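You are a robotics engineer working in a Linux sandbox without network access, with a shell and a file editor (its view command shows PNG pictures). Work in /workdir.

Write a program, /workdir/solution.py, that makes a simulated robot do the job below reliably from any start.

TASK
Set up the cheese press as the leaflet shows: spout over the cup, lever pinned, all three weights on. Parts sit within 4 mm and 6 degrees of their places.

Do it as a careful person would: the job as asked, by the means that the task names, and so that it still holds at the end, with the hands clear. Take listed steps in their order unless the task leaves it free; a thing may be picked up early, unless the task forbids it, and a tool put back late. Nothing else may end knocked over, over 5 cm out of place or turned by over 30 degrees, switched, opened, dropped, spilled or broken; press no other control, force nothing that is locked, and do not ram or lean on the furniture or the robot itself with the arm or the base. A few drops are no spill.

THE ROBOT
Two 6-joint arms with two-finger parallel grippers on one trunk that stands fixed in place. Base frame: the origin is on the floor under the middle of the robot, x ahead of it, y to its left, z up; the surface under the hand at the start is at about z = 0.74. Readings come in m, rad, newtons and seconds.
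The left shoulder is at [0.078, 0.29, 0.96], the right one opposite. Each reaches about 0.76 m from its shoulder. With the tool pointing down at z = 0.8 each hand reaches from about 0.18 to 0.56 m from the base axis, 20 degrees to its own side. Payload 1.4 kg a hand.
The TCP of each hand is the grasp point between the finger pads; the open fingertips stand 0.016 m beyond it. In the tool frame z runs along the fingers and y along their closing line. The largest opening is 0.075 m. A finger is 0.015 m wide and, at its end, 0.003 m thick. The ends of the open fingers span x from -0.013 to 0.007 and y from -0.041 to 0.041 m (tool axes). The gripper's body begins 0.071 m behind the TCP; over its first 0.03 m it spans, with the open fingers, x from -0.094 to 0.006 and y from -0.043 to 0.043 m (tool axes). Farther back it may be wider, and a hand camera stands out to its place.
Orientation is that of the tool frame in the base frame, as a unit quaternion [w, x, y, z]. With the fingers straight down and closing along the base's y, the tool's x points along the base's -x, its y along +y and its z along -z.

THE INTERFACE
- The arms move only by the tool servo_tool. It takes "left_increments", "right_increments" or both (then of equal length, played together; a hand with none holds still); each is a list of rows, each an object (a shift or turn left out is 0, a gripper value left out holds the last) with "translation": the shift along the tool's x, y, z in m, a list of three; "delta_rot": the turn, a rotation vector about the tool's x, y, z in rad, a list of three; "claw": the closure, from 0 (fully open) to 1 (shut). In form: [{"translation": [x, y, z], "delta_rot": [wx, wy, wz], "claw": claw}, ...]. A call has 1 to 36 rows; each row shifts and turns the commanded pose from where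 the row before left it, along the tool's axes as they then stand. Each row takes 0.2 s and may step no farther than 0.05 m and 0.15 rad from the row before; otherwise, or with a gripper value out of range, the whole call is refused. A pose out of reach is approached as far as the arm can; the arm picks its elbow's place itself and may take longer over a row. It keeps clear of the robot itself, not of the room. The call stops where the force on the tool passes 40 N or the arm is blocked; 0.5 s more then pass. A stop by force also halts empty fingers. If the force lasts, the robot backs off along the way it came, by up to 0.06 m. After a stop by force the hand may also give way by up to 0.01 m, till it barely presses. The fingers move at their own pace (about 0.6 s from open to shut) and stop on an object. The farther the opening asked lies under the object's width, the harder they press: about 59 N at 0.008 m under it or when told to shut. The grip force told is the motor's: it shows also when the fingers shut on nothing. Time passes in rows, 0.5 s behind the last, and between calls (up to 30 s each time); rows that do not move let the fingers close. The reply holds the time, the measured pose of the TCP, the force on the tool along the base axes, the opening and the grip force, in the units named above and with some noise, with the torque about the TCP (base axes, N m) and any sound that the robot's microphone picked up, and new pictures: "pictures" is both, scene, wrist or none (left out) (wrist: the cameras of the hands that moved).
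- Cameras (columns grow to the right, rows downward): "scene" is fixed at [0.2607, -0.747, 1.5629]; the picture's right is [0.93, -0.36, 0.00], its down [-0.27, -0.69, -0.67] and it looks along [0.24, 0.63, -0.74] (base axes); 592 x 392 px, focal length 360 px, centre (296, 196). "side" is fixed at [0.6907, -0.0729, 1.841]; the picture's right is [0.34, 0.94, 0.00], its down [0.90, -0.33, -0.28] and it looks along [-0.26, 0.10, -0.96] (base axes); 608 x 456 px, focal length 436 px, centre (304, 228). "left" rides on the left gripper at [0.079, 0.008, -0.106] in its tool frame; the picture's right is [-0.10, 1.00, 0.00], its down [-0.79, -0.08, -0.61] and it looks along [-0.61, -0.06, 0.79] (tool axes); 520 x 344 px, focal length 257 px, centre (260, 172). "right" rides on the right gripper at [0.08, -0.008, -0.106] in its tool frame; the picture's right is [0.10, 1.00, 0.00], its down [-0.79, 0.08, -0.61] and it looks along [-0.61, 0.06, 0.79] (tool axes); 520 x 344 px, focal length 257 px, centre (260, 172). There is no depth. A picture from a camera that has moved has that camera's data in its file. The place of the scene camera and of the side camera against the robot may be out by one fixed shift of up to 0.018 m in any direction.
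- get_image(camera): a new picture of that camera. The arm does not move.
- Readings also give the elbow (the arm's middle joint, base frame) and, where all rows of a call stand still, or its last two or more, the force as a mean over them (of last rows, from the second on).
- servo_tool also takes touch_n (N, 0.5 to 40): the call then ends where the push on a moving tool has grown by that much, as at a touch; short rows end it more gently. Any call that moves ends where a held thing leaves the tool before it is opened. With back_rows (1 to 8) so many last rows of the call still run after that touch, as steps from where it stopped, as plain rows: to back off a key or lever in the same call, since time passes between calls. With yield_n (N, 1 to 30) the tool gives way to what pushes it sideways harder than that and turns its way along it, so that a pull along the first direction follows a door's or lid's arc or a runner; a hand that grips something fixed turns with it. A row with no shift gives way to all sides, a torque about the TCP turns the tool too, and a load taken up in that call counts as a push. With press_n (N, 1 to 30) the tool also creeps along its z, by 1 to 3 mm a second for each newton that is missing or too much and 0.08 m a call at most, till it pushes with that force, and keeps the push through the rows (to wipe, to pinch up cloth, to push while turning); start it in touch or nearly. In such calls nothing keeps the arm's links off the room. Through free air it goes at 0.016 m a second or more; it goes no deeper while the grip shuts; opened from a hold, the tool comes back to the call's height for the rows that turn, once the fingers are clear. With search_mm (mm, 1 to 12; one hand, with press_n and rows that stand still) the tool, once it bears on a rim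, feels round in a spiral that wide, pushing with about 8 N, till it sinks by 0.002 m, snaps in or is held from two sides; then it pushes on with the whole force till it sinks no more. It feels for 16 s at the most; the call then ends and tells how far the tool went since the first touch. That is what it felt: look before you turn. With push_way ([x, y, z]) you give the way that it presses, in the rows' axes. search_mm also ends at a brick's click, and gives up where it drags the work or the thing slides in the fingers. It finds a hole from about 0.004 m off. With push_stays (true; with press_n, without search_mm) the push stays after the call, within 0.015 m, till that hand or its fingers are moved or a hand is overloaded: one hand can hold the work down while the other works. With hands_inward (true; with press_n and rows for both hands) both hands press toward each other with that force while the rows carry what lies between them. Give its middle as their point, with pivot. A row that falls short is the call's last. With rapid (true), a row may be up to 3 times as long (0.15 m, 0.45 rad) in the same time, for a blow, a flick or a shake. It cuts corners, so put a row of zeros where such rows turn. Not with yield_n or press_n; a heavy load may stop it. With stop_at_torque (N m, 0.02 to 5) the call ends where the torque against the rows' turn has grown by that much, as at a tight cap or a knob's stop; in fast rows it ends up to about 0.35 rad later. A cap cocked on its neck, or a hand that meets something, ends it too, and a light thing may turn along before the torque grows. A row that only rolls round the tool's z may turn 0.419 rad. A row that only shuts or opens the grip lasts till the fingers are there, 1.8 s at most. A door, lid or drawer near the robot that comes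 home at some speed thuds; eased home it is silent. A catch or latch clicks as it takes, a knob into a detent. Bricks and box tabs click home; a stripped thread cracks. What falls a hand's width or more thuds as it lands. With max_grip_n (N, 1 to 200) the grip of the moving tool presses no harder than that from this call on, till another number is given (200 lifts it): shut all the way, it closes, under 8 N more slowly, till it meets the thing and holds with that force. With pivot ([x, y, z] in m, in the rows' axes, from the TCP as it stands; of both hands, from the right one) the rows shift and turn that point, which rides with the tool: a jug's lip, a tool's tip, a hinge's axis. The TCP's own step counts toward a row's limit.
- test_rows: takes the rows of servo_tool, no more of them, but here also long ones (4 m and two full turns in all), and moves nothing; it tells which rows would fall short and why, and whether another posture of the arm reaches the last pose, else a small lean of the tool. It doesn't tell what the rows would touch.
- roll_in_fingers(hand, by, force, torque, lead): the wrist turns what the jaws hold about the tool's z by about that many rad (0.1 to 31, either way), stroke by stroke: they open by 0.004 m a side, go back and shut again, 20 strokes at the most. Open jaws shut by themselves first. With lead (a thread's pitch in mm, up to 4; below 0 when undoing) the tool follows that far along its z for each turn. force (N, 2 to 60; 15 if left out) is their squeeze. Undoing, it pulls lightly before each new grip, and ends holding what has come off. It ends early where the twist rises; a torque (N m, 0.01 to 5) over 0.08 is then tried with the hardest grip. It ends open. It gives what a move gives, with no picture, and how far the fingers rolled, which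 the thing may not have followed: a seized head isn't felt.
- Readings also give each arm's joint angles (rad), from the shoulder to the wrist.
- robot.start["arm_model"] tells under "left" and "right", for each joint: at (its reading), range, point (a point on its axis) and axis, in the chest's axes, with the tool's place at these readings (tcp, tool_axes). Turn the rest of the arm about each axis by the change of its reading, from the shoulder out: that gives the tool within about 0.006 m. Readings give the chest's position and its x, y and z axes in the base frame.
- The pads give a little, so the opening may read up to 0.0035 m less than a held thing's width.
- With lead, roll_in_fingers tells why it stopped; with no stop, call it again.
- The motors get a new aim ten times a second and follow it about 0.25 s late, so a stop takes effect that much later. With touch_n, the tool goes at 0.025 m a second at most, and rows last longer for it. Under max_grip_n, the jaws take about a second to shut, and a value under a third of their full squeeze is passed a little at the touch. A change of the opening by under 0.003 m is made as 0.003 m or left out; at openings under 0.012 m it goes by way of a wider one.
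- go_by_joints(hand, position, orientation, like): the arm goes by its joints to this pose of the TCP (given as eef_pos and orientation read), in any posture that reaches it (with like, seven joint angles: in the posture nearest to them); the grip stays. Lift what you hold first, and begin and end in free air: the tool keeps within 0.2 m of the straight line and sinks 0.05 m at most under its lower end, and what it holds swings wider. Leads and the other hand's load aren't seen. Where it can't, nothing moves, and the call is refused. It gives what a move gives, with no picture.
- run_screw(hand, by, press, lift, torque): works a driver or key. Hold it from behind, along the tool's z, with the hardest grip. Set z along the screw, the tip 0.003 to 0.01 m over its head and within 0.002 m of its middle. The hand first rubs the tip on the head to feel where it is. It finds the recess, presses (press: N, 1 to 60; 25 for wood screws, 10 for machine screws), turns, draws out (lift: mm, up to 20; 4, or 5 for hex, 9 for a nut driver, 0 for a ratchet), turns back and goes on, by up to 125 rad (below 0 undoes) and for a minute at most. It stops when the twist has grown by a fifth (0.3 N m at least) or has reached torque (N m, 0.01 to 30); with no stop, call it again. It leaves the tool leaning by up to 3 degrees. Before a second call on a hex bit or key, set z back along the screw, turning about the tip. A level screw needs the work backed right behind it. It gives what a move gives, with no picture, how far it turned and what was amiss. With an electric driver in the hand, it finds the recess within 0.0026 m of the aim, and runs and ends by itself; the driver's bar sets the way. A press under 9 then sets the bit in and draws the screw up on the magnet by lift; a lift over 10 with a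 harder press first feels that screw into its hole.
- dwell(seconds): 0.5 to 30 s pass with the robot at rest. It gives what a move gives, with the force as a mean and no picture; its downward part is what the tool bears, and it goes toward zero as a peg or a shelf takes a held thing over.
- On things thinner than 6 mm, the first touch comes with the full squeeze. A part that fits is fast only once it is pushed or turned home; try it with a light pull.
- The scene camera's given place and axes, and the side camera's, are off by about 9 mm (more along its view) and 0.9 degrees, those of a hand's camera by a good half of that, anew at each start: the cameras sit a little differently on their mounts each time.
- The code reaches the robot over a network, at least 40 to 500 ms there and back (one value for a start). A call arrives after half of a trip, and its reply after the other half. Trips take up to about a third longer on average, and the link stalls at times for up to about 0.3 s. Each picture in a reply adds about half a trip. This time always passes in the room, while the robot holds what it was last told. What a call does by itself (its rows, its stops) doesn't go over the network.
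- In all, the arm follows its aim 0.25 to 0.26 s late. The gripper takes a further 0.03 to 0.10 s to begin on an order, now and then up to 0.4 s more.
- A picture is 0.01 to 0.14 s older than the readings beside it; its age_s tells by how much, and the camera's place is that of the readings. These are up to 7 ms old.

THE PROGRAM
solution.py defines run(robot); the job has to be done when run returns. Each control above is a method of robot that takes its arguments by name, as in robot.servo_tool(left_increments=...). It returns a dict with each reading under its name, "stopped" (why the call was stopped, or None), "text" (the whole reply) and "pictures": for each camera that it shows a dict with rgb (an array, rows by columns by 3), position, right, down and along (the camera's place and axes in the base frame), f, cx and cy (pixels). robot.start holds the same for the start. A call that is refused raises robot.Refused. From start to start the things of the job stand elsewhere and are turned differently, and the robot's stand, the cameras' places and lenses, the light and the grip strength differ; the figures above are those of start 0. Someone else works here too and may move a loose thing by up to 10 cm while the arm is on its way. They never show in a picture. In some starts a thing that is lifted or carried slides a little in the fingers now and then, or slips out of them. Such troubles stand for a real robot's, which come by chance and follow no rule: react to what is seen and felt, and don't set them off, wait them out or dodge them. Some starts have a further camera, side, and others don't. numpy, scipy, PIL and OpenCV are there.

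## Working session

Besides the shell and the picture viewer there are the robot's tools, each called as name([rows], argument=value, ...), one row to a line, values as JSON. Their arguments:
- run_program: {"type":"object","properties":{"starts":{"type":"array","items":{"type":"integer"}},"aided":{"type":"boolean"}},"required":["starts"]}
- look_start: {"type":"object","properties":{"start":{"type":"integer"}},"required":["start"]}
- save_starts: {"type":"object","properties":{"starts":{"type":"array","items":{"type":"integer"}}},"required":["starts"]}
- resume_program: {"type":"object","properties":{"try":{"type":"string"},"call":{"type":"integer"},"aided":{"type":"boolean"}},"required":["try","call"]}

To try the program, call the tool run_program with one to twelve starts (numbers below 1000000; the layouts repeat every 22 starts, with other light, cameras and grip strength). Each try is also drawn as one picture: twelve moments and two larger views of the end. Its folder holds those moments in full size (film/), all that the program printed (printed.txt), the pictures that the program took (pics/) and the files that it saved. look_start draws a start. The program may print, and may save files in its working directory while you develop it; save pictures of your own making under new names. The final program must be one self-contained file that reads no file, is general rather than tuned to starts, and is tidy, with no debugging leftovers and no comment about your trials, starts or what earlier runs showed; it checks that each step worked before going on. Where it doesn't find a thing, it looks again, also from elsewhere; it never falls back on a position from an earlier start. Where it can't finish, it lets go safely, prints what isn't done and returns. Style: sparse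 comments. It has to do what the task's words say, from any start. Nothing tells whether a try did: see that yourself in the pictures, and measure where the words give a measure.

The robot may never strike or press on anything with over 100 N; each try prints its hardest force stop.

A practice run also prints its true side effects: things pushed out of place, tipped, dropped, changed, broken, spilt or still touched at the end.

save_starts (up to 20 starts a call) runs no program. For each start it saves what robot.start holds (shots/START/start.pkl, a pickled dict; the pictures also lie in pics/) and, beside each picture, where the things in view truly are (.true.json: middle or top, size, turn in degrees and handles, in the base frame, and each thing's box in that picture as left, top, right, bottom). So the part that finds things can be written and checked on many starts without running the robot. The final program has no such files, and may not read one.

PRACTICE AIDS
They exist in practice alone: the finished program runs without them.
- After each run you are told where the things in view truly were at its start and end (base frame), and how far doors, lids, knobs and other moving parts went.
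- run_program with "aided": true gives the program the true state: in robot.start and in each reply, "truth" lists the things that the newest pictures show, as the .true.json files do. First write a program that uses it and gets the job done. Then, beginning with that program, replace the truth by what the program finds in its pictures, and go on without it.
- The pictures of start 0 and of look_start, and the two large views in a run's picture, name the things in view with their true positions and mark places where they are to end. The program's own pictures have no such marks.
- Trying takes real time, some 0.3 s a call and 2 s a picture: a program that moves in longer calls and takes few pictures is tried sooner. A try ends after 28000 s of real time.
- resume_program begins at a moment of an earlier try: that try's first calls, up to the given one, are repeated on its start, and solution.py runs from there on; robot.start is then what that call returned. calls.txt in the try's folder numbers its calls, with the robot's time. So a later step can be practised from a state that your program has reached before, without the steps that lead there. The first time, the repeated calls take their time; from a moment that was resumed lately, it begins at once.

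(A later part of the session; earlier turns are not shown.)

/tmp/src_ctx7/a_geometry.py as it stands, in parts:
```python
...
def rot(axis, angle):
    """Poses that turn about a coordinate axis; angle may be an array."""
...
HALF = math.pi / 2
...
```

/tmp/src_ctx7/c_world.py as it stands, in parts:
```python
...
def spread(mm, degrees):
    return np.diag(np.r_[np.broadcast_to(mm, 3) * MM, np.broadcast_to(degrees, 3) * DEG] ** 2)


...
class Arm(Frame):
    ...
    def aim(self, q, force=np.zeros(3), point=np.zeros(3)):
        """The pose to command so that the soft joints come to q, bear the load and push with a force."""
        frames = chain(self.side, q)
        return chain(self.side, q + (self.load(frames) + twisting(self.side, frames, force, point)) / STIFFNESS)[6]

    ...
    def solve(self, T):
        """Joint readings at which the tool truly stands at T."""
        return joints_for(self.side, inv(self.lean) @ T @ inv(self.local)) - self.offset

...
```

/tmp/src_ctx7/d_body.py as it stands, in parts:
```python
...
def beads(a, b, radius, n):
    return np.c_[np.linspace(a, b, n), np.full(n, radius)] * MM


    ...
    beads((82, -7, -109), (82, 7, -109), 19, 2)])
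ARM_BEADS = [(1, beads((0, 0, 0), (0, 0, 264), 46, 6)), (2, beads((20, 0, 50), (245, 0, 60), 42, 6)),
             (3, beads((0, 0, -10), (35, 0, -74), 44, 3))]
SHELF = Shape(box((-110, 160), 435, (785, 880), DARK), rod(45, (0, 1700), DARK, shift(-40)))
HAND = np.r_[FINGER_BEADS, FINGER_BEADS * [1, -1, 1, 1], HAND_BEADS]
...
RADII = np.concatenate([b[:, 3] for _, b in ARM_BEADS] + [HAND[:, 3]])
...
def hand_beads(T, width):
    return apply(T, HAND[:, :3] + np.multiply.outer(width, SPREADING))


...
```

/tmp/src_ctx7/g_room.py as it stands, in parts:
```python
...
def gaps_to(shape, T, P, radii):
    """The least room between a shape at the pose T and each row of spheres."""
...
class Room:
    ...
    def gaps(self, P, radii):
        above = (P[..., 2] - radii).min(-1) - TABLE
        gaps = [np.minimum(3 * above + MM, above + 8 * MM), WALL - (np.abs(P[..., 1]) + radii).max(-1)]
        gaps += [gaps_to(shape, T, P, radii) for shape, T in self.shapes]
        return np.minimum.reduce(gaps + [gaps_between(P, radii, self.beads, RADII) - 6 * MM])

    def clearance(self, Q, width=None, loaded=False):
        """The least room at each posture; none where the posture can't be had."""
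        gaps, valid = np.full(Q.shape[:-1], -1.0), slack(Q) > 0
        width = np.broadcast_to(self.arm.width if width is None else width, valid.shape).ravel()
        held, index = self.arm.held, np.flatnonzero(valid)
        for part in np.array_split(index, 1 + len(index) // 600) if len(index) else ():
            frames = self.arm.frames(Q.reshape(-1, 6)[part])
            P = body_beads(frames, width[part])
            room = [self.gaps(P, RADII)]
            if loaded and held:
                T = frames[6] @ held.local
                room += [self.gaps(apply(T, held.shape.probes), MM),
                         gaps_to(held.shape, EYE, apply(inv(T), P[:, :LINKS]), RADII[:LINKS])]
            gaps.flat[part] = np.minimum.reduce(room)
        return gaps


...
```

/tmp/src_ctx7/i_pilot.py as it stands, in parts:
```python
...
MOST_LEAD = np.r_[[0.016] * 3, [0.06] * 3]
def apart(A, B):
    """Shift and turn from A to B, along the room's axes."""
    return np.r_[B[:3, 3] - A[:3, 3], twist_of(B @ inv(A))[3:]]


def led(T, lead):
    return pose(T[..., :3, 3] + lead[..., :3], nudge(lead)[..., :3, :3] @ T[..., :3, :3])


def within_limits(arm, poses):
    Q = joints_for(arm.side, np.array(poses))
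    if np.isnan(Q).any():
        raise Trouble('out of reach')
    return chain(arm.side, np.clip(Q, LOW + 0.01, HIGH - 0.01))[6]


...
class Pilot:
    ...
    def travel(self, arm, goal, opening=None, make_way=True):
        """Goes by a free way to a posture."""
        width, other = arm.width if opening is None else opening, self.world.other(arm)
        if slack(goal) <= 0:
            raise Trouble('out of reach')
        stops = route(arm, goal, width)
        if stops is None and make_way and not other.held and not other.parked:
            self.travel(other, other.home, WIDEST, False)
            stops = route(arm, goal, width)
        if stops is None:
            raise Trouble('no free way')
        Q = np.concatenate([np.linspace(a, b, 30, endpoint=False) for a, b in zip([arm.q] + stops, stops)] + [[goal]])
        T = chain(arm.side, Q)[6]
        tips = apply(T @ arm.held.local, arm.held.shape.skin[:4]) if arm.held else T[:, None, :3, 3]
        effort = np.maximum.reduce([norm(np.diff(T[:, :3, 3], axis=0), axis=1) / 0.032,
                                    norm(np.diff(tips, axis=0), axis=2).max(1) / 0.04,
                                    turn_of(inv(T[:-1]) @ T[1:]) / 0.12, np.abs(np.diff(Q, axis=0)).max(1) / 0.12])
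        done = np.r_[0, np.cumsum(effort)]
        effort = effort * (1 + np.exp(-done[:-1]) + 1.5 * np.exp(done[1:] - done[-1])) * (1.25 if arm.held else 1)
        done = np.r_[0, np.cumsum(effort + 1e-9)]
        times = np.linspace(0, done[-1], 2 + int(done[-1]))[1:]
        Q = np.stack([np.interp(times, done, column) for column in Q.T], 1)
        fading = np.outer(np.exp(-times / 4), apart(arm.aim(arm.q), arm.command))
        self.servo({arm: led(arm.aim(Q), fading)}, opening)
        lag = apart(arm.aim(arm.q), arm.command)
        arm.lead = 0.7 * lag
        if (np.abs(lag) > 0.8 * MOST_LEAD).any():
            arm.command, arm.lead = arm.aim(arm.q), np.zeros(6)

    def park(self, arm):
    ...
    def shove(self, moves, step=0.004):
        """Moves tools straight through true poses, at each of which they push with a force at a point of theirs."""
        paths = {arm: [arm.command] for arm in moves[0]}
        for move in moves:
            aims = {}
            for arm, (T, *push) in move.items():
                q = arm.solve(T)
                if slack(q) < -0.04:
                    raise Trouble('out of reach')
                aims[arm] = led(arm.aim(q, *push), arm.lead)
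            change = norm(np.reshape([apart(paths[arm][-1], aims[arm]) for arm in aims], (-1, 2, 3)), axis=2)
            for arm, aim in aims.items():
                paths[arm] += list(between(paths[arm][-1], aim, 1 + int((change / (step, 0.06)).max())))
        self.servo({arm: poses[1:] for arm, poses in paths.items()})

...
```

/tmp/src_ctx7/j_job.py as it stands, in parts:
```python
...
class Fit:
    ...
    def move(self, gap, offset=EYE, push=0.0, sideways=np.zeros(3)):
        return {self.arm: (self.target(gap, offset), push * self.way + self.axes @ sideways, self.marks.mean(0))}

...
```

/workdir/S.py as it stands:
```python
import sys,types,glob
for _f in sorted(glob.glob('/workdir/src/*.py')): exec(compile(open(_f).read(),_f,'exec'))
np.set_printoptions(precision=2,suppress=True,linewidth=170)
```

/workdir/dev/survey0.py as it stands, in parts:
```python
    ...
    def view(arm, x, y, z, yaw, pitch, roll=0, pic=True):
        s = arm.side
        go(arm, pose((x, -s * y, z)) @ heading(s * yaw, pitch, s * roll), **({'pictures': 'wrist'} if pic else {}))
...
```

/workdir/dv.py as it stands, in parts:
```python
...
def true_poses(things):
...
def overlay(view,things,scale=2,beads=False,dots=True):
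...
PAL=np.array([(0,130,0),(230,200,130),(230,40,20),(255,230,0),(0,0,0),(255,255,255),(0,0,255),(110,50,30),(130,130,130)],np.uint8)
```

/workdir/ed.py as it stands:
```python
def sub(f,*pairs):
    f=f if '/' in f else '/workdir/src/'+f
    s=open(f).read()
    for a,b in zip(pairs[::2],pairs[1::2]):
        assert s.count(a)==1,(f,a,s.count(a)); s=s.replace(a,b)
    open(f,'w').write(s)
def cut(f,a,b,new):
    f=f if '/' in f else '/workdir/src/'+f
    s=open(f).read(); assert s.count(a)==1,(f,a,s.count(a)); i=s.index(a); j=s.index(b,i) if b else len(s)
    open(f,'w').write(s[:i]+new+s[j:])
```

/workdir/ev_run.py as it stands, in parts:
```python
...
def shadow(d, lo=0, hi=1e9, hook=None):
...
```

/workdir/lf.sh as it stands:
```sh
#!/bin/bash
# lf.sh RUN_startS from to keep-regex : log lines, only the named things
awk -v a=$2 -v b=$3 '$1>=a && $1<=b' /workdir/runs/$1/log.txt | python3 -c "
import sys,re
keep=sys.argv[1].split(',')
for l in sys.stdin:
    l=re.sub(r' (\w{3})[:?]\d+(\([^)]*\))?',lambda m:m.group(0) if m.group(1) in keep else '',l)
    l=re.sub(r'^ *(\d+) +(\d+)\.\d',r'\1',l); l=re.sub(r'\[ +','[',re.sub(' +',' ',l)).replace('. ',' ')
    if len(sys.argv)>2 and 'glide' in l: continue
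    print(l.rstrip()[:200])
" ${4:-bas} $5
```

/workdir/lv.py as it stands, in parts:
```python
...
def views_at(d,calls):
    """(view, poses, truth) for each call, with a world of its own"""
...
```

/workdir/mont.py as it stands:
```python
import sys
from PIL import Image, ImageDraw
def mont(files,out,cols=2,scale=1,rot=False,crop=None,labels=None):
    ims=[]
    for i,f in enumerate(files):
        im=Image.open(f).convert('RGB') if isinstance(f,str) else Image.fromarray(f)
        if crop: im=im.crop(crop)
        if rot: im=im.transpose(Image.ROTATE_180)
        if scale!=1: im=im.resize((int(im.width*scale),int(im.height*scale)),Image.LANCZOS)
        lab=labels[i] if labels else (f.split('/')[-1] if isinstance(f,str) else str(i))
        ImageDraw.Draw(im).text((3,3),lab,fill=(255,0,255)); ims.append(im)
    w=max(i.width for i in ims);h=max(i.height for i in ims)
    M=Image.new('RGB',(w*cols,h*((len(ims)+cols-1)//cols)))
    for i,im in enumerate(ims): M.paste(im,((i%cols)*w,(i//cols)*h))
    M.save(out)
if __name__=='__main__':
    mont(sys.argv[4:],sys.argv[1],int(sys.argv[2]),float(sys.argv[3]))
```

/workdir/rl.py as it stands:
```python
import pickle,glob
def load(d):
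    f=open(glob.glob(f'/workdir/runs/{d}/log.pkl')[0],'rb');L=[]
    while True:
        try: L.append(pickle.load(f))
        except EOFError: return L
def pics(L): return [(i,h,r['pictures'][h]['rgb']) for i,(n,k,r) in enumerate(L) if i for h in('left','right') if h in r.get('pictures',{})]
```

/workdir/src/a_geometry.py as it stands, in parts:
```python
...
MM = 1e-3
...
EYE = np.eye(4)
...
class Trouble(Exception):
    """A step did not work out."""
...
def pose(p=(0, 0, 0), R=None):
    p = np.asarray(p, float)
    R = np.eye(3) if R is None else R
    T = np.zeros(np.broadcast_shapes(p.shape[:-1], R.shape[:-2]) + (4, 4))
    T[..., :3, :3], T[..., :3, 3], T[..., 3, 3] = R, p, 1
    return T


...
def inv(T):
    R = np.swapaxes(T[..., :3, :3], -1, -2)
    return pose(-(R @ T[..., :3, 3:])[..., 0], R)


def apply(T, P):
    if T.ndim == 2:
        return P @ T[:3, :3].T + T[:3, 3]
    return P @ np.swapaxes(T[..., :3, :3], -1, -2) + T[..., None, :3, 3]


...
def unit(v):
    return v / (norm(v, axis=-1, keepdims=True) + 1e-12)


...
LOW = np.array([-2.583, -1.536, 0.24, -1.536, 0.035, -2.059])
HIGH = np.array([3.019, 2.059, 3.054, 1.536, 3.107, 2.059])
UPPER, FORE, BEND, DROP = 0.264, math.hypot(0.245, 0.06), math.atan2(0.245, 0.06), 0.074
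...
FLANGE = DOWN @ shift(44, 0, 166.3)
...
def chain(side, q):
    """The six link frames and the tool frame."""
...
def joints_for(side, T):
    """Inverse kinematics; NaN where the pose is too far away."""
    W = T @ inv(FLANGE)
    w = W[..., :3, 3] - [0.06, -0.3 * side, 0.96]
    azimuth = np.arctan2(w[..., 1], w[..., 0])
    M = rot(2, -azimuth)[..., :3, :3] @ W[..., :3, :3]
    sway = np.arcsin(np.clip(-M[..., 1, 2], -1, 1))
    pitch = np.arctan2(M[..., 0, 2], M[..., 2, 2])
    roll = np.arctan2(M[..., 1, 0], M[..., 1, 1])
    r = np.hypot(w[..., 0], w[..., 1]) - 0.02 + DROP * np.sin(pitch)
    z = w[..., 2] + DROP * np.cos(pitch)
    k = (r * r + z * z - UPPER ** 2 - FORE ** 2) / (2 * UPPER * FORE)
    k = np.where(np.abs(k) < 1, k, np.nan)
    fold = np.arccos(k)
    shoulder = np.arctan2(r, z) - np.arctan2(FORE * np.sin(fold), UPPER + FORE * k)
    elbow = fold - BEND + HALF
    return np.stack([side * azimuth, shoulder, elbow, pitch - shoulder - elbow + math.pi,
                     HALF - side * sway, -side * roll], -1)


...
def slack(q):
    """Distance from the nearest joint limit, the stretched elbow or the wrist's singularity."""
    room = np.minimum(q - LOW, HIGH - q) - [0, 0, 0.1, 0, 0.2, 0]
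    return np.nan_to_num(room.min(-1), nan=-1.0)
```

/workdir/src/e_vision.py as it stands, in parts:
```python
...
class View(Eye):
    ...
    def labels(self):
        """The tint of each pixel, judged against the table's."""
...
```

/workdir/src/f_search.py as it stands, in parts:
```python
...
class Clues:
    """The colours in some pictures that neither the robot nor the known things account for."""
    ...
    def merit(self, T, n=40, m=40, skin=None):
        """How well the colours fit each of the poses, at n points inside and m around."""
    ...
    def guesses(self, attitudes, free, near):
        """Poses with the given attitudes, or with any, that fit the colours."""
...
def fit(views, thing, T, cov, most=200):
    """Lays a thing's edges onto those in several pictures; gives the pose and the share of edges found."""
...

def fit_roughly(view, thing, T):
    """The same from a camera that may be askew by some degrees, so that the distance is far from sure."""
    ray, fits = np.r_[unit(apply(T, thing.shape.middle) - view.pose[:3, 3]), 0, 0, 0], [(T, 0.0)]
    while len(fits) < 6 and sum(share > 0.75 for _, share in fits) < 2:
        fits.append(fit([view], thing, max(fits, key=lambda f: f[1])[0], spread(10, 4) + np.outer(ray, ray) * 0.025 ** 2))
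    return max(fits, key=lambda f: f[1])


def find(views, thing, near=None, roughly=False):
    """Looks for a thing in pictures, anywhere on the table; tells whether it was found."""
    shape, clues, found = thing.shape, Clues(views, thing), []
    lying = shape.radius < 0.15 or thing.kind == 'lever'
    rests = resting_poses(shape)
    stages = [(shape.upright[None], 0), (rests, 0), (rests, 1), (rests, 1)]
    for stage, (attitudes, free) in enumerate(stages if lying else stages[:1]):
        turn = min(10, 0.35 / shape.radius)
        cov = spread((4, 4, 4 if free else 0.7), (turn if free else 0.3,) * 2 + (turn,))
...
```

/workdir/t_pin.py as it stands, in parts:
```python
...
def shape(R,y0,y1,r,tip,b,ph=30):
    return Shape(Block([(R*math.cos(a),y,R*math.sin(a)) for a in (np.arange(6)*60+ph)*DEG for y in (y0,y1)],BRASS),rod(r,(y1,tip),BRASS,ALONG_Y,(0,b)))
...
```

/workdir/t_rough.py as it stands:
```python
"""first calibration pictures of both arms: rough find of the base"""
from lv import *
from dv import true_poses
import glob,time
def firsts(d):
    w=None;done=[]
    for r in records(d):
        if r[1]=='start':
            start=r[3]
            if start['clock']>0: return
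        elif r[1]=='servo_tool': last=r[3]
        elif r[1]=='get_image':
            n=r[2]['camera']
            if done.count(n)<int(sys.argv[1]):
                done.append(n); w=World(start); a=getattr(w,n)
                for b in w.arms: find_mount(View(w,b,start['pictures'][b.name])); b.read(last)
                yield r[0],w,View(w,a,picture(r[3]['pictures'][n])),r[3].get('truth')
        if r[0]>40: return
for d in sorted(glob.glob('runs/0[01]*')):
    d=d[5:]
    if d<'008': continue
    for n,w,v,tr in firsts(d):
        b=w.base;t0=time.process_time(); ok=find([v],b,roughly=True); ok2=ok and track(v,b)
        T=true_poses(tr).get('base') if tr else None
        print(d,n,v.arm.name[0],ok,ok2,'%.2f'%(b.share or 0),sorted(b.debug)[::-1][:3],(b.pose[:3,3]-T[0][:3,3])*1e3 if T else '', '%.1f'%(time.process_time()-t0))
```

View /workdir/v/lv.png

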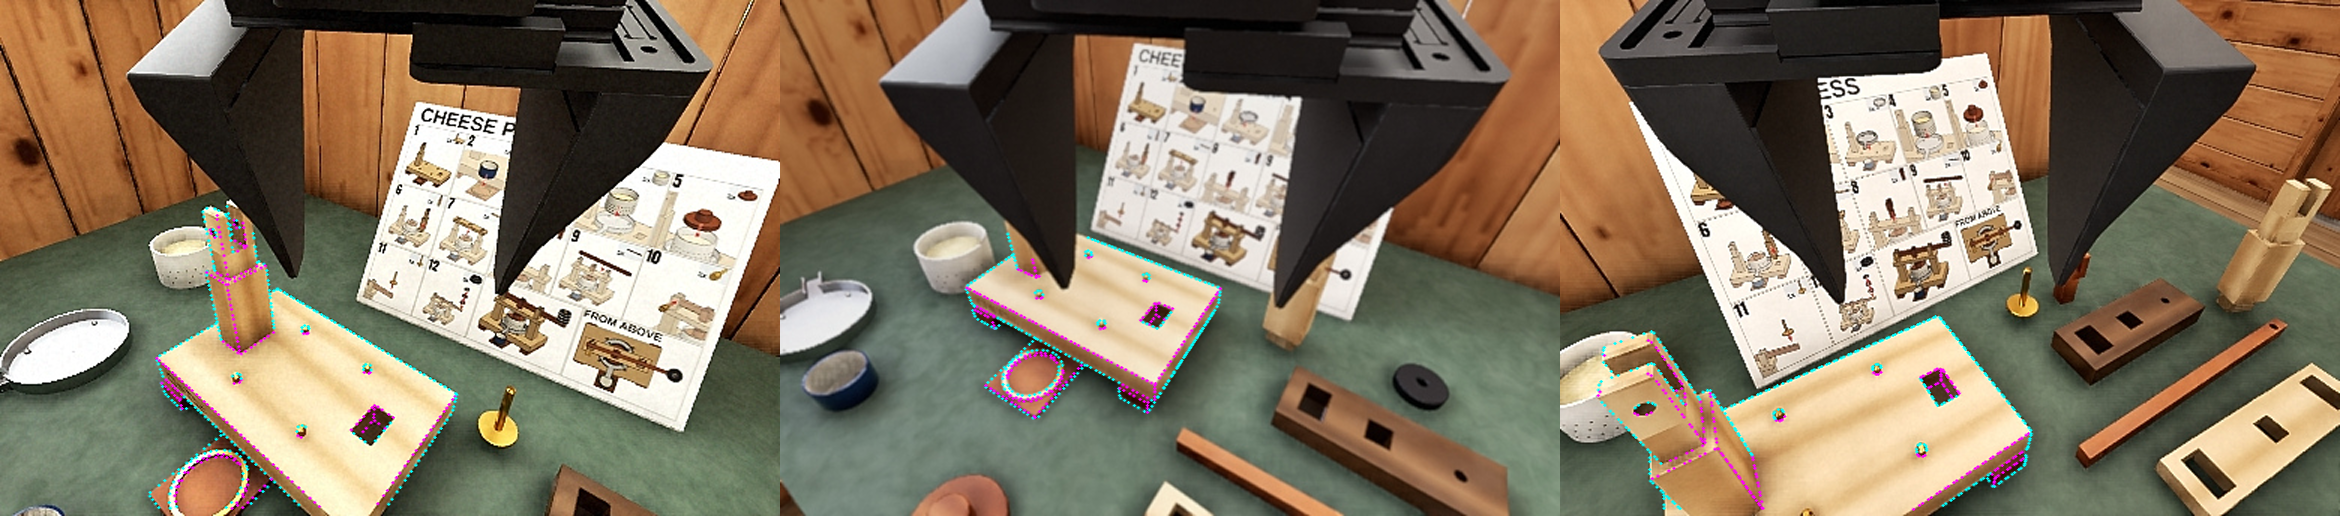

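```bash
cd /workdir && export OMP_NUM_THREADS=1 OPENBLAS_NUM_THREADS=1 && python - <<'E'
from ed import *
cut('f_search.py', "def fit_roughly", "def find(views", '''def fit_roughly(view, thing, T):
    """The same for each quarter turn, with a camera that may be askew by some degrees."""
    ray = np.r_[unit(apply(T, thing.shape.middle) - view.pose[:3, 3]), 0, 0, 0]
    cov = spread(12, 4) + np.outer(ray, ray) * 0.02 ** 2
    fits = [fit([view], thing, turned, cov) for turned in T @ rot(2, np.arange(4) * HALF)]
    fits.append(fit([view], thing, max(fits, key=lambda f: f[1])[0], cov))
    return max(fits, key=lambda f: f[1])


''')
E
python t_rough.py 1
```

```text
008_start0 3 r True True 0.87 [(1.2, 0.87), (1.2, 0.87), (1.2, 0.87)] [  5.93 -16.37   0.09] 1.1
008_start0 24 l False False 0.00 [(0.08, 0.27), (-0.01, 0.36), (-0.43, 0.38)] [-487.46  -78.35 -740.  ] 1.0
008_start1 3 r True True 0.83 [(1.25, 0.86), (1.25, 0.86), (1.24, 0.85)] [  6.6  -11.51   0.02] 1.0
008_start1 24 l True True 0.84 [(1.21, 0.84), (1.21, 0.83), (1.21, 0.83)] [-1.7   3.81  0.02] 1.1
008_start9 3 r True True 0.84 [(1.27, 0.84), (1.27, 0.84), (1.27, 0.84)] [-13.62  -2.41   0.17] 1.1
008_start9 24 l False False 0.00 [(0.46, 0.27), (0.37, 0.29), (0.27, 0.26)] [-513.92 -102.01 -740.  ] 1.2
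009_start0 3 r True True 0.89 [(1.21, 0.88), (1.21, 0.88), (0.35, 0.24)] [  5.89 -16.44   0.08] 1.1
009_start0 24 l True True 0.86 [(1.18, 0.86), (1.18, 0.85), (-0.39, 0.35)] [-0.   -0.16  0.04] 1.2
009_start1 3 r True True 0.83 [(1.25, 0.86), (1.25, 0.86), (1.24, 0.85)] [  6.6  -11.51   0.02] 1.1
009_start1 24 l True True 0.86 [(1.25, 0.88), (1.25, 0.88), (-0.4, 0.36)] [-1.55  3.8   0.02] 1.2
009_start3 3 r True True 0.73 [(1.16, 0.75), (1.16, 0.75), (-0.22, 0.25)] [ 7.61 -9.36  0.01] 1.2
009_start3 24 l True True 0.87 [(1.18, 0.87), (1.18, 0.87), (1.18, 0.87)] [ 0.03 -7.92  0.15] 1.3
009_start5 3 r True True 0.86 [(1.24, 0.86), (1.24, 0.86), (1.24, 0.86)] [ 2.09 -2.14  0.02] 1.2
009_start5 24 l True True 0.81 [(1.3, 0.82), (1.3, 0.82), (1.29, 0.8)] [ 0.3  -0.84  0.01] 1.1
016_start111 3 r True True 0.90 [(1.28, 0.9), (1.28, 0.9), (1.28, 0.89)] [ 5.75 -9.04  0.01] 1.1
016_start111 24 l True True 0.85 [(1.19, 0.85), (1.19, 0.84), (0.25, 0.29)] [-0.74  2.79  0.01] 1.1
016_start112 3 r True True 0.80 [(1.17, 0.82), (1.17, 0.82), (1.17, 0.82)] [-5.32  4.94  0.03] 1.1
016_start114 3 r True True 0.89 [(1.36, 0.9), (1.35, 0.89), (1.35, 0.89)] [-3.55  3.87  0.01] 1.0
016_start114 24 l True True 0.83 [(1.29, 0.83), (1.29, 0.83), (0.48, 0.29)] [ 33.14 -41.5   37.65] 1.0
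016_start116 3 r True True 0.78 [(1.26, 0.81), (1.25, 0.79), (1.25, 0.79)] [-13.16  12.27  -0.  ] 1.0
016_start116 24 l True True 0.87 [(1.39, 0.89), (1.38, 0.89), (0.96, 0.6)] [-1.61  1.53  0.02] 1.1
016_start118 3 r True True 0.86 [(1.27, 0.86), (1.27, 0.86), (0.41, 0.26)] [ 12.14 -11.74   0.02] 1.1
016_start118 24 l True True 0.84 [(1.14, 0.85), (0.44, 0.33), (0.41, 0.3)] [-0.21 -1.01  0.04] 1.1
016_start119 3 r True True 0.81 [(1.24, 0.82), (1.24, 0.82), (1.24, 0.82)] [-13.29  -3.21   0.18] 1.1
016_start119 24 l False False 0.00 [(0.32, 0.26), (0.09, 0.26), (-0.0, 0.22)] [-513.92 -102.01 -740.  ] 1.1
016_start125 3 r True True 0.85 [(1.19, 0.86), (1.19, 0.86), (1.19, 0.86)] [-4.73  2.71  0.01] 1.0
016_start125 24 l True True 0.86 [(1.3, 0.86), (1.3, 0.86), (1.3, 0.86)] [-4.49 10.05  0.05] 1.1
016_start126 3 r True True 0.77 [(1.03, 0.78), (0.46, 0.32), (0.24, 0.28)] [-4.4   9.09 -0.  ] 1.0
016_start126 24 l True True 0.86 [(1.28, 0.86), (1.27, 0.85), (0.25, 0.3)] [-0.84 -2.47  0.01] 1.0
016_start128 3 r True True 0.79 [(1.14, 0.78), (1.14, 0.78), (1.14, 0.78)] [ 23.6  -23.17   0.13] 1.0
016_start128 24 l True True 0.83 [(1.03, 0.82), (1.02, 0.82), (0.47, 0.24)] [ 1.15 -3.7   0.05] 1.2
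016_start130 3 r True True 0.77 [(0.99, 0.78), (0.98, 0.77), (0.5, 0.31)] [ 1.08 -4.55  0.03] 1.1
016_start130 24 l True True 0.84 [(1.29, 0.84), (1.29, 0.84), (1.29, 0.84)] [-3.07 -7.16  0.05] 1.2
```

```bash
cd /workdir && export OMP_NUM_THREADS=1 OPENBLAS_NUM_THREADS=1 && grep -h '!!' runs/016_*/log.txt runs/01[0-5]*/log.txt | cut -c1-420 | sed 's/^ *[0-9]* *[0-9.]* *//' | sort | uniq -c | sort -rn | head -30; python lv.py 016_start114 45,47,48 c=3 s=1.3
```

```text
     61 !! servo_tool {'stops so far': '1, the hardest at 43 N'}
      2 !! servo_tool {'right hand out of reach, approached as far as the arm can': "row 1 (row 1: the arm would meet the robot's body; short by 0.004 m and 0.0 rad)"}
      1 !! servo_tool {'stopped': 'stopped in row 8 (right hand): the force on the tool passed its limit at 43 N (the readings are from after the stop) (hand on the other arm); the commanded pose is now the measured one', 'stops so far': '1, the hardest at 43 N', 'stopped in row 8 (right hand)': 'the force on the tool passed its limit at 43 N (the readings are from after the stop) (hand on the other arm); the 
      1 !! servo_tool {'stopped': 'stopped in row 7 (left hand): the held thing left the tool; the commanded pose is now the measured one'}
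      1 !! servo_tool {'stopped': 'stopped in row 6 (left hand): the held thing left the tool; the commanded pose is now the measured one'}
      1 !! servo_tool {'stopped': 'stopped in row 5 (right hand): the force on the tool passed its limit at 40 N (the readings are from after the stop); the commanded pose is now the measured one', 'right hand out of reach, approached as far as the arm can': 'row 4 (row 4: joint 4 at its end (1 is at the shoulder); short by 0.021 m and 0.07 rad)'}
      1 !! servo_tool {'stopped': 'stopped in row 5 (right hand): the force on the tool passed its limit at 40 N (the readings are from after the stop); the commanded pose is now the measured one', 'right hand out of reach, approached as far as the arm can': 'row 4 (row 4: joint 4 at its end (1 is at the shoulder); short by 0.01 m and 0.017 rad)'}
      1 !! servo_tool {'stopped': 'stopped in row 28 (left hand): the arm was blocked; the commanded pose is now the measured one'}
      1 !! servo_tool {'stopped': 'stopped in row 26 (left hand): the arm was blocked; the commanded pose is now the measured one'}
      1 !! servo_tool {'stopped': 'stopped in row 15 (left hand): the arm was blocked; the commanded pose is now the measured one'}
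      1 !! servo_tool {'stopped': 'stopped in row 14 (left hand): the held thing left the tool; the commanded pose is now the measured one', 'heard': 'thud'}
      1 !! servo_tool {'right hand out of reach, approached as far as the arm can': 'row 4 (row 4: joint 4 at its end (1 is at the shoulder); short by 0.013 m and 0.017 rad)'}
      1 !! servo_tool {'right hand out of reach, approached as far as the arm can': 'row 17 (row 17: joint 4 at its end (1 is at the shoulder); short by 0.004 m and 0.017 rad)'}
      1 !! servo_tool {'right hand out of reach, approached as far as the arm can': "row 2 (row 2: the arm would meet the robot's body; short by 0.008 m and 0.0 rad)"}
      1 !! servo_tool {'right hand out of reach, approached as far as the arm can': "row 2 (row 2: the arm would meet the robot's body; short by 0.006 m and 0.0 rad)"}
      1 !! servo_tool {'right hand out of reach, approached as far as the arm can': "row 1 (row 1: the arm would meet the robot's body; short by 0.005 m and 0.0 rad)"}
      1 !! servo_tool {'left hand out of reach, approached as far as the arm can': 'row 5 (row 5: joint 6 at its end (1 is at the shoulder); short by 0.006 m and 0.017 rad)'}
      1 !! servo_tool {'left hand out of reach, approached as far as the arm can': "row 34 (row 34: the arm would meet the robot's body; short by 0.004 m and 0.017 rad)"}
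      1 !! servo_tool {'left hand out of reach, approached as far as the arm can': "row 2 (row 2: the arm would meet the robot's body; short by 0.009 m and 0.0 rad)"}
      1 !! servo_tool {'left hand out of reach, approached as far as the arm can': "row 1 (row 1: the arm would meet the robot's body; short by 0.01 m and 0.0 rad)"}
      1 !! servo_tool {'left hand out of reach, approached as far as the arm can': "row 1 (row 1: the arm would meet the robot's body; short by 0.006 m and 0.0 rad)"}
      1 !! servo_tool {'left hand out of reach, approached as far as the arm can': "row 1 (row 1: the arm would meet the robot's body; short by 0.004 m and 0.0 rad)"}
      1 !! servo_tool {'heard': 'thud'}
```

View /workdir/v/lv.png

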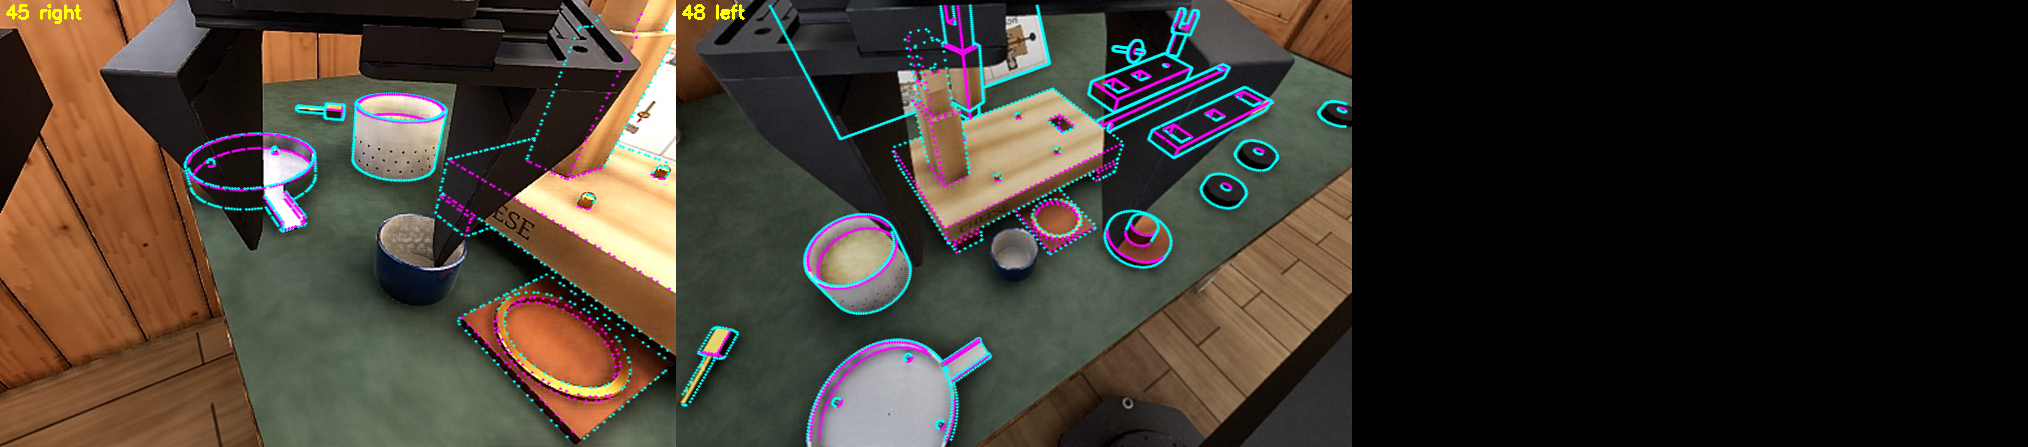

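```bash
cd /workdir && export OMP_NUM_THREADS=1 OPENBLAS_NUM_THREADS=1 && grep -l "hand on the other arm" runs/*/log.txt; cat > /tmp/t2.py <<'E'
import sys; sys.path.insert(0,'/workdir')
from lv import *
from dv import overlay,true_poses,PAL
vs=views_at('016_start114',[45,48]); w=vs[1][1]; views=[v for v,_,_ in vs]
cup=w.things['cup']; cup.known=False
for v in views: v.world=w
Tt=true_poses(vs[1][2])['cup'][0]; print(Tt[:3,3], w.base.pose[:3,3]-true_poses(vs[1][2])['base'][0][:3,3])
ims=[]
for vv in (views,views[:1],views[1:]):
    cl=Clues(vv,cup)
    for T in cl.guesses(cup.shape.upright[None],0,None):
        T2,sh=fit(vv,cup,T,spread((4,4,.7),(.3,.3,10))); print(len(vv),(T[:3,3]-Tt[:3,3])*1e3,(T2[:3,3]-Tt[:3,3])*1e3,'%.2f %.2f'%(sh,cl.merit(T2[None],150,150)[0]))
    T2,sh=fit(vv,cup,Tt,spread((4,4,.7),(.3,.3,10))); print(' truth',(T2[:3,3]-Tt[:3,3])*1e3,'%.2f %.2f'%(sh,cl.merit(T2[None],150,150)[0]))
cup.local=T2
cv2.imwrite('v/lv.png',np.hstack([overlay(views[0],[cup],2)[200:600,450:850],PAL[views[0].labels()][::-1,::-1].repeat(2,0).repeat(2,1)[200:600,450:850],overlay(views[1],[cup],4)[600:1000,850:1250],PAL[views[1].labels()][::-1,::-1].repeat(4,0).repeat(4,1)[600:1000,850:1250]])[...,::-1])
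E
python /tmp/t2.py
```

```text
runs/010_start0/log.txt
[0.39 0.14 0.74] [ 0.   -0.01 -0.  ]
2 [ 0.9  -2.42  0.  ] [-12.77  -7.89  -0.33] 0.47 0.82
 truth [ 3.49 -5.3  -0.2 ] 0.39 1.06
1 [-13.18  -7.54   0.  ] [-12.8   -7.88  -0.3 ] 0.70 1.42
 truth [-12.54  -7.67  -0.67] 0.71 1.43
1 [ 2.99 -2.42  0.  ] [ 3.33 -5.01  0.06] 0.64 1.24
1 [ 33.42 -25.94   0.  ] [ 44.81 -25.92   0.22] 0.26 0.28
 truth [ 3.31 -4.96  0.12] 0.64 1.26
```

View /workdir/v/lv.png

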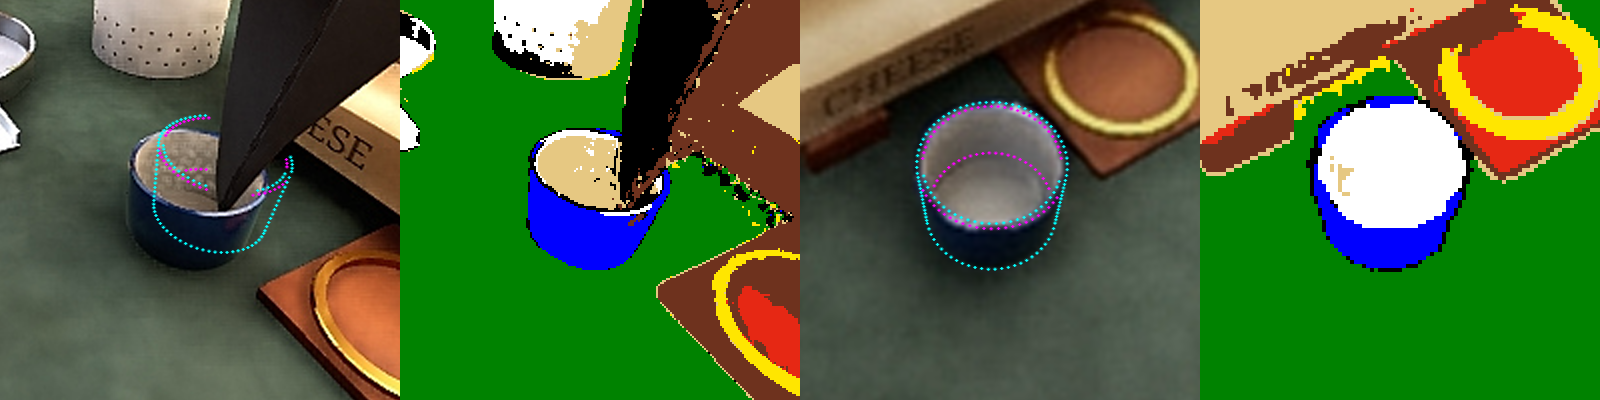

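```bash
cd /workdir && export OMP_NUM_THREADS=1 OPENBLAS_NUM_THREADS=1 && python - <<'E'
from ed import *
sub('a_geometry.py', '''"""Inverse kinematics; NaN where the pose is too far away."""''', '''"""Inverse kinematics; toward a pose that is too far away, the arm is all but stretched."""''',
"""    k = (r * r + z * z - UPPER ** 2 - FORE ** 2) / (2 * UPPER * FORE)
    k = np.where(np.abs(k) < 1, k, np.nan)
""", """    k = np.clip((r * r + z * z - UPPER ** 2 - FORE ** 2) / (2 * UPPER * FORE), -0.99, 0.9982)
""", '''    """Distance from the nearest joint limit, the stretched elbow or the wrist's singularity."""
    room = np.minimum(q - LOW, HIGH - q) - [0, 0, 0.1, 0, 0.2, 0]
    return np.nan_to_num(room.min(-1), nan=-1.0)
''', '''    """Distance from the nearest joint limit or singular posture."""
    room = np.minimum(q - LOW, HIGH - q) - [0, 0, 0.1, 0, 0.2, 0]
    ahead = UPPER * np.sin(q[..., 1]) - FORE * np.cos(q[..., 1] + q[..., 2] + BEND) + DROP * np.sin(q[..., 1:4].sum(-1))
    return np.nan_to_num(np.minimum(room.min(-1), 5 * (ahead - 0.03)), nan=-1.0)
''')
sub('d_body.py', "beads((0, 0, 0), (0, 0, 264), 46, 6)", "beads((0, 0, 60), (0, 0, 264), 46, 5)")
sub('g_room.py', """            room = [self.gaps(P, RADII)]
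""", """            room = [self.gaps(P, RADII), self.allowed(Q.reshape(-1, 6)[part], width[part])]
""", """    def clearance(self""", '''    def allowed(self, Q, width):
        """The room that the robot's own guard leaves; it goes by the readings."""
        return gaps_to(SHELF, EYE, hand_beads(chain(self.arm.side, Q)[6], width), HAND[:, 3]) - 9 * MM

    def clearance(self''')
sub('i_pilot.py', """    Q = joints_for(arm.side, np.array(poses))
    if np.isnan(Q).any():
        raise Trouble('out of reach')
    return chain(arm.side, np.clip(Q, LOW + 0.01, HIGH - 0.01))[6]
""", """    return chain(arm.side, np.clip(joints_for(arm.side, np.array(poses)), LOW + 0.02, HIGH - 0.02))[6]
""", """        lag = apart(arm.aim(arm.q), arm.command)
        arm.lead = 0.7 * lag
        if (np.abs(lag) > 0.8 * MOST_LEAD).any():
            arm.command, arm.lead = arm.aim(arm.q), np.zeros(6)
""", """        arm.lead = np.clip(0.7 * apart(arm.aim(arm.q), arm.command), -MOST_LEAD / 2, MOST_LEAD / 2)
""", """            aims = {}
            for arm, (T, *push) in move.items():
                q = arm.solve(T)
                if slack(q) < -0.04:
                    raise Trouble('out of reach')
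                aims[arm] = led(arm.aim(q, *push), arm.lead)
""", """            aims = {arm: led(arm.aim(arm.solve(T), *push), arm.lead) for arm, (T, *push) in move.items()}
""")
from S import *
q=np.random.default_rng(0).uniform(LOW,HIGH,(5,6))
W=chain(1,q)[6]@inv(FLANGE); w=W[:,:3,3]-[.06,-.3,.96]
print((w[:,0]*np.cos(q[:,0])+w[:,1]*np.sin(q[:,0]))-.02, UPPER * np.sin(q[..., 1]) - FORE * np.cos(q[..., 1] + q[..., 2] + BEND) + DROP * np.sin(q[..., 1:4].sum(-1)))
E
python - <<'E'
from ev_run import *
shadow('016_start111',436,515); print(); shadow('016_start119',345,422)
E
```

```text
[-0.32  0.3  -0.12 -0.04  0.01] [-0.32  0.3  -0.12 -0.04  0.01]
447 l bas:99(-2.6 -0.8 -0.5) lev:86(-2.4 -0.0 -1.1)
448 r bas:79(-2.1 -0.7 0.3) lev:93(-0.5 -0.1 -1.1)
452 l bas:96(-2.3 -0.8 0.4) lev:96(-0.5 -0.2 -0.0)
453 r bas:70(-2.2 -0.8 0.5) lev:95(-0.7 -0.4 -0.1)
456 l bas?0(-2.2 -0.8 0.5) pin:85(-3.0 -0.4 -0.5)
458 l bas?0(-2.2 -0.8 0.5) pin:76(-3.0 -0.4 -0.5)
462 l bas?0(-2.2 -0.8 0.5) pin:92(-2.4 0.1 -0.3)
464 l bas:79(-2.3 -0.7 0.4) pin:79(-1.7 -0.8 -0.5)
466 l bas:81(-2.3 -0.9 0.4) pin:82(-1.6 -1.1 -0.4)
468 r bas:82(-2.2 -0.9 0.3) lev:81(-0.7 -0.7 -0.0)
471 r bas:89(-2.2 -0.9 0.4) lev:82(-0.8 -0.9 0.0)
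475 l bas:79(-2.0 -0.8 0.4) lev:92(1.7 -0.6 -0.3) pin:80(-0.5 -1.2 0.5)
476 r bas:90(-2.0 -0.8 0.4) lev:76(-1.5 -0.1 -0.2) pin?0(-0.6 -1.2 0.5)
480 l bas:79(-1.9 -0.7 0.5) lev:88(-1.7 0.0 0.4) pin:80(-0.4 -1.3 0.4)
481 r bas:90(-2.0 -0.7 0.5) lev:80(-1.0 -0.3 -0.0) pin?0(-0.5 -1.3 0.4)
487 l bas:81(-2.0 -0.6 0.5) lev:89(-1.2 -0.4 -0.2) pin:85(-1.3 -1.0 -0.1)
488 r bas:92(-2.0 -0.6 0.5) lev:83(-0.6 -0.7 -0.5) pin?0(-1.4 -1.0 -0.1)
503 l bas:81(-2.1 -0.6 0.4) lev:89(0.6 -0.4 -1.4) pin:81(-0.5 -0.5 0.4)
504 r bas:88(-2.2 -0.5 0.4) lev:85(-1.1 -0.6 -1.6) pin?0(-0.6 -0.5 0.4)

350 l bas:68(-2.1 -5.0 0.1) pin:59(-2.0 -4.3 0.0)
352 l bas:64(-2.2 -5.0 0.1) pin:63(-2.1 -4.2 -0.0)
354 l bas:62(-2.2 -5.0 0.1) pin:65(-2.0 -4.2 -0.1)
360 l bas:56(-2.2 -5.0 0.2) pin:85(-2.9 -5.5 0.2)
362 l bas:79(-2.2 -4.9 0.2) pin:88(-6.5 -4.8 -0.7)
364 r bas:73(10.3 -1.6 2.6) lev:68(10.6 -1.0 2.5)
368 l bas:56(9.9 -1.5 0.4) pin:84(-6.8 -3.8 0.4)
370 r bas:95(9.8 -1.7 0.3) lev:85(10.3 -1.1 -0.2)
373 r bas:100(9.5 -1.6 0.3) lev:83(9.8 -1.1 -0.1)
378 l bas:76(1.3 -3.2 0.6) lev:92(9.8 -1.2 -1.0) pin:74(-6.9 -4.8 -0.7)
379 r bas:96(1.8 -3.0 0.6) lev:79(7.3 -1.6 -0.7) pin?0(-6.8 -4.8 -0.7)
383 l bas:73(1.6 -3.1 0.6) lev:84(4.6 -0.1 -1.1) pin:81(-7.7 -4.8 -0.6)
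384 r bas?0(1.6 -3.1 0.6) lev:82(4.3 -0.4 -0.8) pin?0(-7.7 -4.8 -0.6)
389 l bas:79(1.4 -3.1 0.7) lev:84(-0.4 0.0 -0.2) pin:66(-6.5 -4.1 -0.1)
390 r bas?0(1.2 -3.2 0.8) lev:82(7.2 -1.5 0.5) pin?0(-6.7 -4.1 -0.1)
406 l bas:75(1.2 -2.9 0.8) lev:81(4.0 -3.5 -0.4) pin:65(-7.0 -4.9 -1.6)
407 r bas?0(1.2 -2.8 0.8) lev:89(4.4 -3.9 -0.4) pin?0(-7.0 -4.8 -1.6)
```

```bash
cd /workdir && ./lf.sh 016_start111 453 515 lev,pin | cut -c1-170; for s in 116 118 119 128 130; do echo $s; grep -E "TAKE lever|travel right|FIT pin" runs/016_start$s/log.txt | grep -A3 "FIT pin" | head -4; done
```

```text
453 look r lev:94
453 misfit lever 4.0 mm 3.1 deg
453 DONE lever
453 STEP pin
453 plan pin: fit cost 3.5 left (0.503 0.422 0.758) pitch 45
454 travel right (0.290 -0.435 1.030) pitch 10
454 TAKE pin left
455 travel left (0.507 0.422 0.818) pitch 45
456 look l pin:84(-3.0 -0.0 -0.5)
457 glide l off [1.1 0.6 -0 4.4 -1.8 -3.1] lead [-2.4 -0.5 -2.9] F [0.7 -0.8 -0.1]
458 look l pin:76(-3.0 -0.0 -0.5)
459 glide l off [-1 0.3 0.7 0.6 2.3 0 ] lead [-1.6 -0.9 -3.4] F [1.1 -0.3 1.2]
460 grip left 0.0 -> 19.6 mm 52 N
461 glide l off [-5.6 -1.5 -8.2 -7.7 19.7 -2.1] lead [1.2 -0.2 0.7] F [-0.3 -1.4 -1 ]
462 look l pin:92(-2.3 0.5 -0.2)
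462 plan pin: fit cost 1.3 left (0.496 0.421 0.795) pitch 44
462 FIT pin left
463 travel left (0.453 0.208 0.938) pitch 45
464 look l lev:75 pin:82(-1.1 -0.9 -0.3)
464 TAKE lever right
464 TROUBLE pin: row 19 steps farther than a row can; nothing moved
464 plan pin: fit cost 0.6 left (0.453 0.207 0.938) pitch 45
464 FIT pin left
465 travel left (0.454 0.207 0.937) pitch 46
466 look l lev:70 pin:83(-0.9 -1.2 -0.2)
466 TAKE lever right
467 travel right (0.577 -0.082 0.952) pitch 63
468 look r lev:79
469 glide r off [-0.9 0.7 -8.1 3.1 19.7 0.5] lead [1.5 -1.4 3.3] F [2.1 -0.1 -0.8]
470 glide r off [-0.5 0.8 0.7 3.2 4 -0.4] lead [1.9 -1.9 3 ] F [2.5 -0.3 0.3]
471 look r lev:82
472 glide r off [-1.2 -0.9 0.3 2.3 5.8 4.2] lead [2.7 -1.2 2.9] F [2.6 0.5 1.2]
473 glide r off [0 -0.2 1 -1.9 -7 -1.5] lead [2.7 -1.1 2.2] F [-7.6 0.1 -0.7]
474 grip right 0.0 -> 13.4 mm 52 N
475 look l lev:88(4.7 -0.0 -0.3) pin:82(0.0 -1.3 0.8)
476 look r lev:73(-0.1 -0.3 -5.1) pin?0(-0.0 -1.3 0.8)
477 glide r off [1.6 -0.5 2.4 -0.6 -3.7 -1.9] lead [1.6 -0.7 0.6] F [-10 0.3 -1 ]
478 glide r off [1.6 -0.1 2 0.3 -6.3 -0.9] lead [0.5 -0.7 -0.9] F [1.7 -0.1 0.3]
479 glide r off [1 0.3 -2.3 0.3 -4.3 -0.4] lead [-0.2 -0.9 0.7] F [2.9 -0.1 -0.5]
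480 look l lev:76(2.9 0.1 0.3) pin:81(0.1 -1.4 0.7)
481 look r lev:86(-0.1 -0.6 -3.7) pin?0(0.0 -1.4 0.7)
482 glide r off [1 -0.3 -0.6 0.3 -0.1 -1.9] lead [-0.9 -0.7 1.1] F [0.3 0.8 -1.5]
483 glide r off [0.9 -0.2 0 1.1 -5 -1.7] lead [-1.6 -0.5 1.1] F [6.6 0.5 -0.4]
484 glide r off [0 -0.2 -0.5 0.5 2.2 -3.7] lead [-1.7 -0.3 1.4] F [3.6 -0.1 0.2]
485 glide l off [-1 -1.3 -3.7 1.1 4.9 -4.2] lead [1.5 -0.6 2.4] F [-5.1 1.5 -1.8]
486 glide l off [0.3 -0.6 -0.5 -0.5 2.1 -2 ] lead [1.3 -0.1 2.7] F [-0.3 0.6 -1.3]
487 look l lev:77(4.0 -0.2 -0.6) pin:85(-0.8 -1.2 0.2)
488 look r lev:86(0.3 -0.8 -4.4) pin?0(-0.9 -1.2 0.2)
489 glide l off [-0.6 -1 2.2 -0.4 -3.7 -1.4] lead [1.7 0.6 1.1] F [-1.6 0.3 -2.1]
490 glide l off [-0.5 -0.3 0.2 1.8 0.8 -1 ] lead [2.1 0.8 1 ] F [-0.5 0.3 -0.8]
491 glide l off [-1.1 0.6 -1.6 3.4 4 -1.5] lead [2.7 0.5 1.8] F [-1.3 0.6 -1.3]
492 glide l off [-0.8 0.1 -0.9 1.7 -0.7 -0.2] lead [3.1 0.5 2.2] F [-1.6 -0.2 -1 ]
493 glide l off [-4.9 0.2 -1.1 -0 16 -1.4] lead [5.5 0.5 2.7] F [-3.9 0.2 -0.3]
494 shove F [array([-2.8, 0.2, 0.2]), array([3.6, 0.8, -0.6])]
495 press (np.float64(2.0), False) gap 29.8 off [0.1 0.6 -1 0.1 14.8 -1.5] F [-0.2 0.6 0.7]
496 shove F [array([-2.5, -0.7, 1.5]), array([-0.7, -0.4, -0.7])]
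497 press (np.float64(2.0), True) gap 29.6 off [0 1.2 -1 0.5 12.2 1.2] F [-1.3 0.3 0.1]
498 shove F [array([-5.4, 1.3, -1.2]), array([-1.2, -0.3, -1.7])]
499 press (np.float64(3.0), True) gap 29.8 off [0.1 0.3 -1.5 0.7 15.5 2.1] F [-1.3 0.4 -0.7]
500 shove F [array([-5.5, 0.2, -0.5]), array([6.1, 0.6, -0.4])]
501 press (np.float64(4.0), True) gap 29.5 off [0.1 0.5 -1.7 -0.9 14.9 2.3] F [1.6 -0.2 0.2]
501 slide False gap 29.5 off [0.1 0.5 -1.7 -0.9 14.9 2.3] F [1.6 -0.2 0.2]
502 glide l off [-0.1 -0.1 -0 1.1 0.3 -1.7] lead [1.3 -0.1 2.7] F [-0.4 0.2 -0.4]
503 look l lev:80(4.6 0.3 -2.0) pin:80(-0.1 -0.6 0.4)
504 look r lev:88(-0.6 -0.9 -4.9) pin?0(-0.3 -0.6 0.4)
505 glide l off [-7.1 -0.4 -0.4 4.8 25.7 3.6] lead [4.8 -0.2 2.9] F [-4.3 0.7 0.4]
506 shove F [array([0.7, -0.5, 1.3]), array([0.2, 0.5, 0.4])]
507 press (np.float64(2.0), False) gap 29.7 off [0.1 0.2 -1.4 4.3 9.7 -0.6] F [1.5 -0.3 0.4]
508 shove F [array([-1.5, -1 , -0.1]), array([3.3, -1.3, 0.2])]
509 press (np.float64(2.0), True) gap 29.6 off [0.1 -0 -1.1 2.3 11.5 -1.1] F [-2.2 1.1 -1.7]
510 shove F [array([-3.9, 1.3, -1.1]), array([3.3, -0.5, 0 ])]
511 press (np.float64(3.0), True) gap 29.5 off [0.1 0.7 -0.7 0.8 10.8 0 ] F [-2.2 0.2 -3.2]
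512 shove F [array([-4 , 0.2, -0.6]), array([-7.5, 1 , -1.4])]
513 press (np.float64(4.0), True) gap 29.8 off [0.1 0.2 0 3 9.1 1.5] F [-0.2 -0.9 -0.7]
513 slide False gap 29.8 off [0.1 0.2 0 3 9.1 1.5] F [-0.2 -0.9 -0.7]
513 enter False gap 29.8 off [0.1 0.2 0 3 9.1 1.5] F [-0.2 -0.9 -0.7] [1.6s]
513 WITHDRAW pin gap 29.8
514 glide l off [-0.4 0.1 0.2 1.9 8 -0.6] lead [1.5 -0.2 2.7] F [1.9 0.2 -1.3]
515 glide l off [0.4 -0.1 -0.3 2.1 8.3 -2.3] lead [1.3 -0.2 2.8] F [3.8 -0.6 0.2]
116
 470  998.4   FIT pin left
 472 1005.9   TAKE lever right
 473 1011.6     travel right (0.572 -0.111 0.978) pitch 63 
 519 1069.5     travel right (0.660 -0.452 0.843) pitch 60 
118
 335  569.9   FIT pin left
 337  577.7   TAKE lever right
 338  582.7     travel right (0.503 -0.029 0.979) pitch 48 
 382  628.9     travel right (0.571 -0.125 0.844) pitch 45 
119
 360  759.7   FIT pin left
 362  767.9   TAKE lever right
 363  774.1     travel right (0.560 -0.051 0.970) pitch 63 
 366  782.2     travel right (0.288 -0.435 1.036) pitch 9 
128
 486  990.4   FIT pin left
 488  997.9   TAKE lever right
 489 1004.1     travel right (0.575 -0.018 0.968) pitch 63 
 545 1090.8     travel right (0.443 -0.367 0.847) pitch 45 
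130
 341  574.2   FIT pin left
 343  581.8   TAKE lever right
 344  588.5     travel right (0.590 -0.052 0.947) pitch 63 
 390  651.8     travel right (0.299 -0.448 1.033) pitch 13 
```

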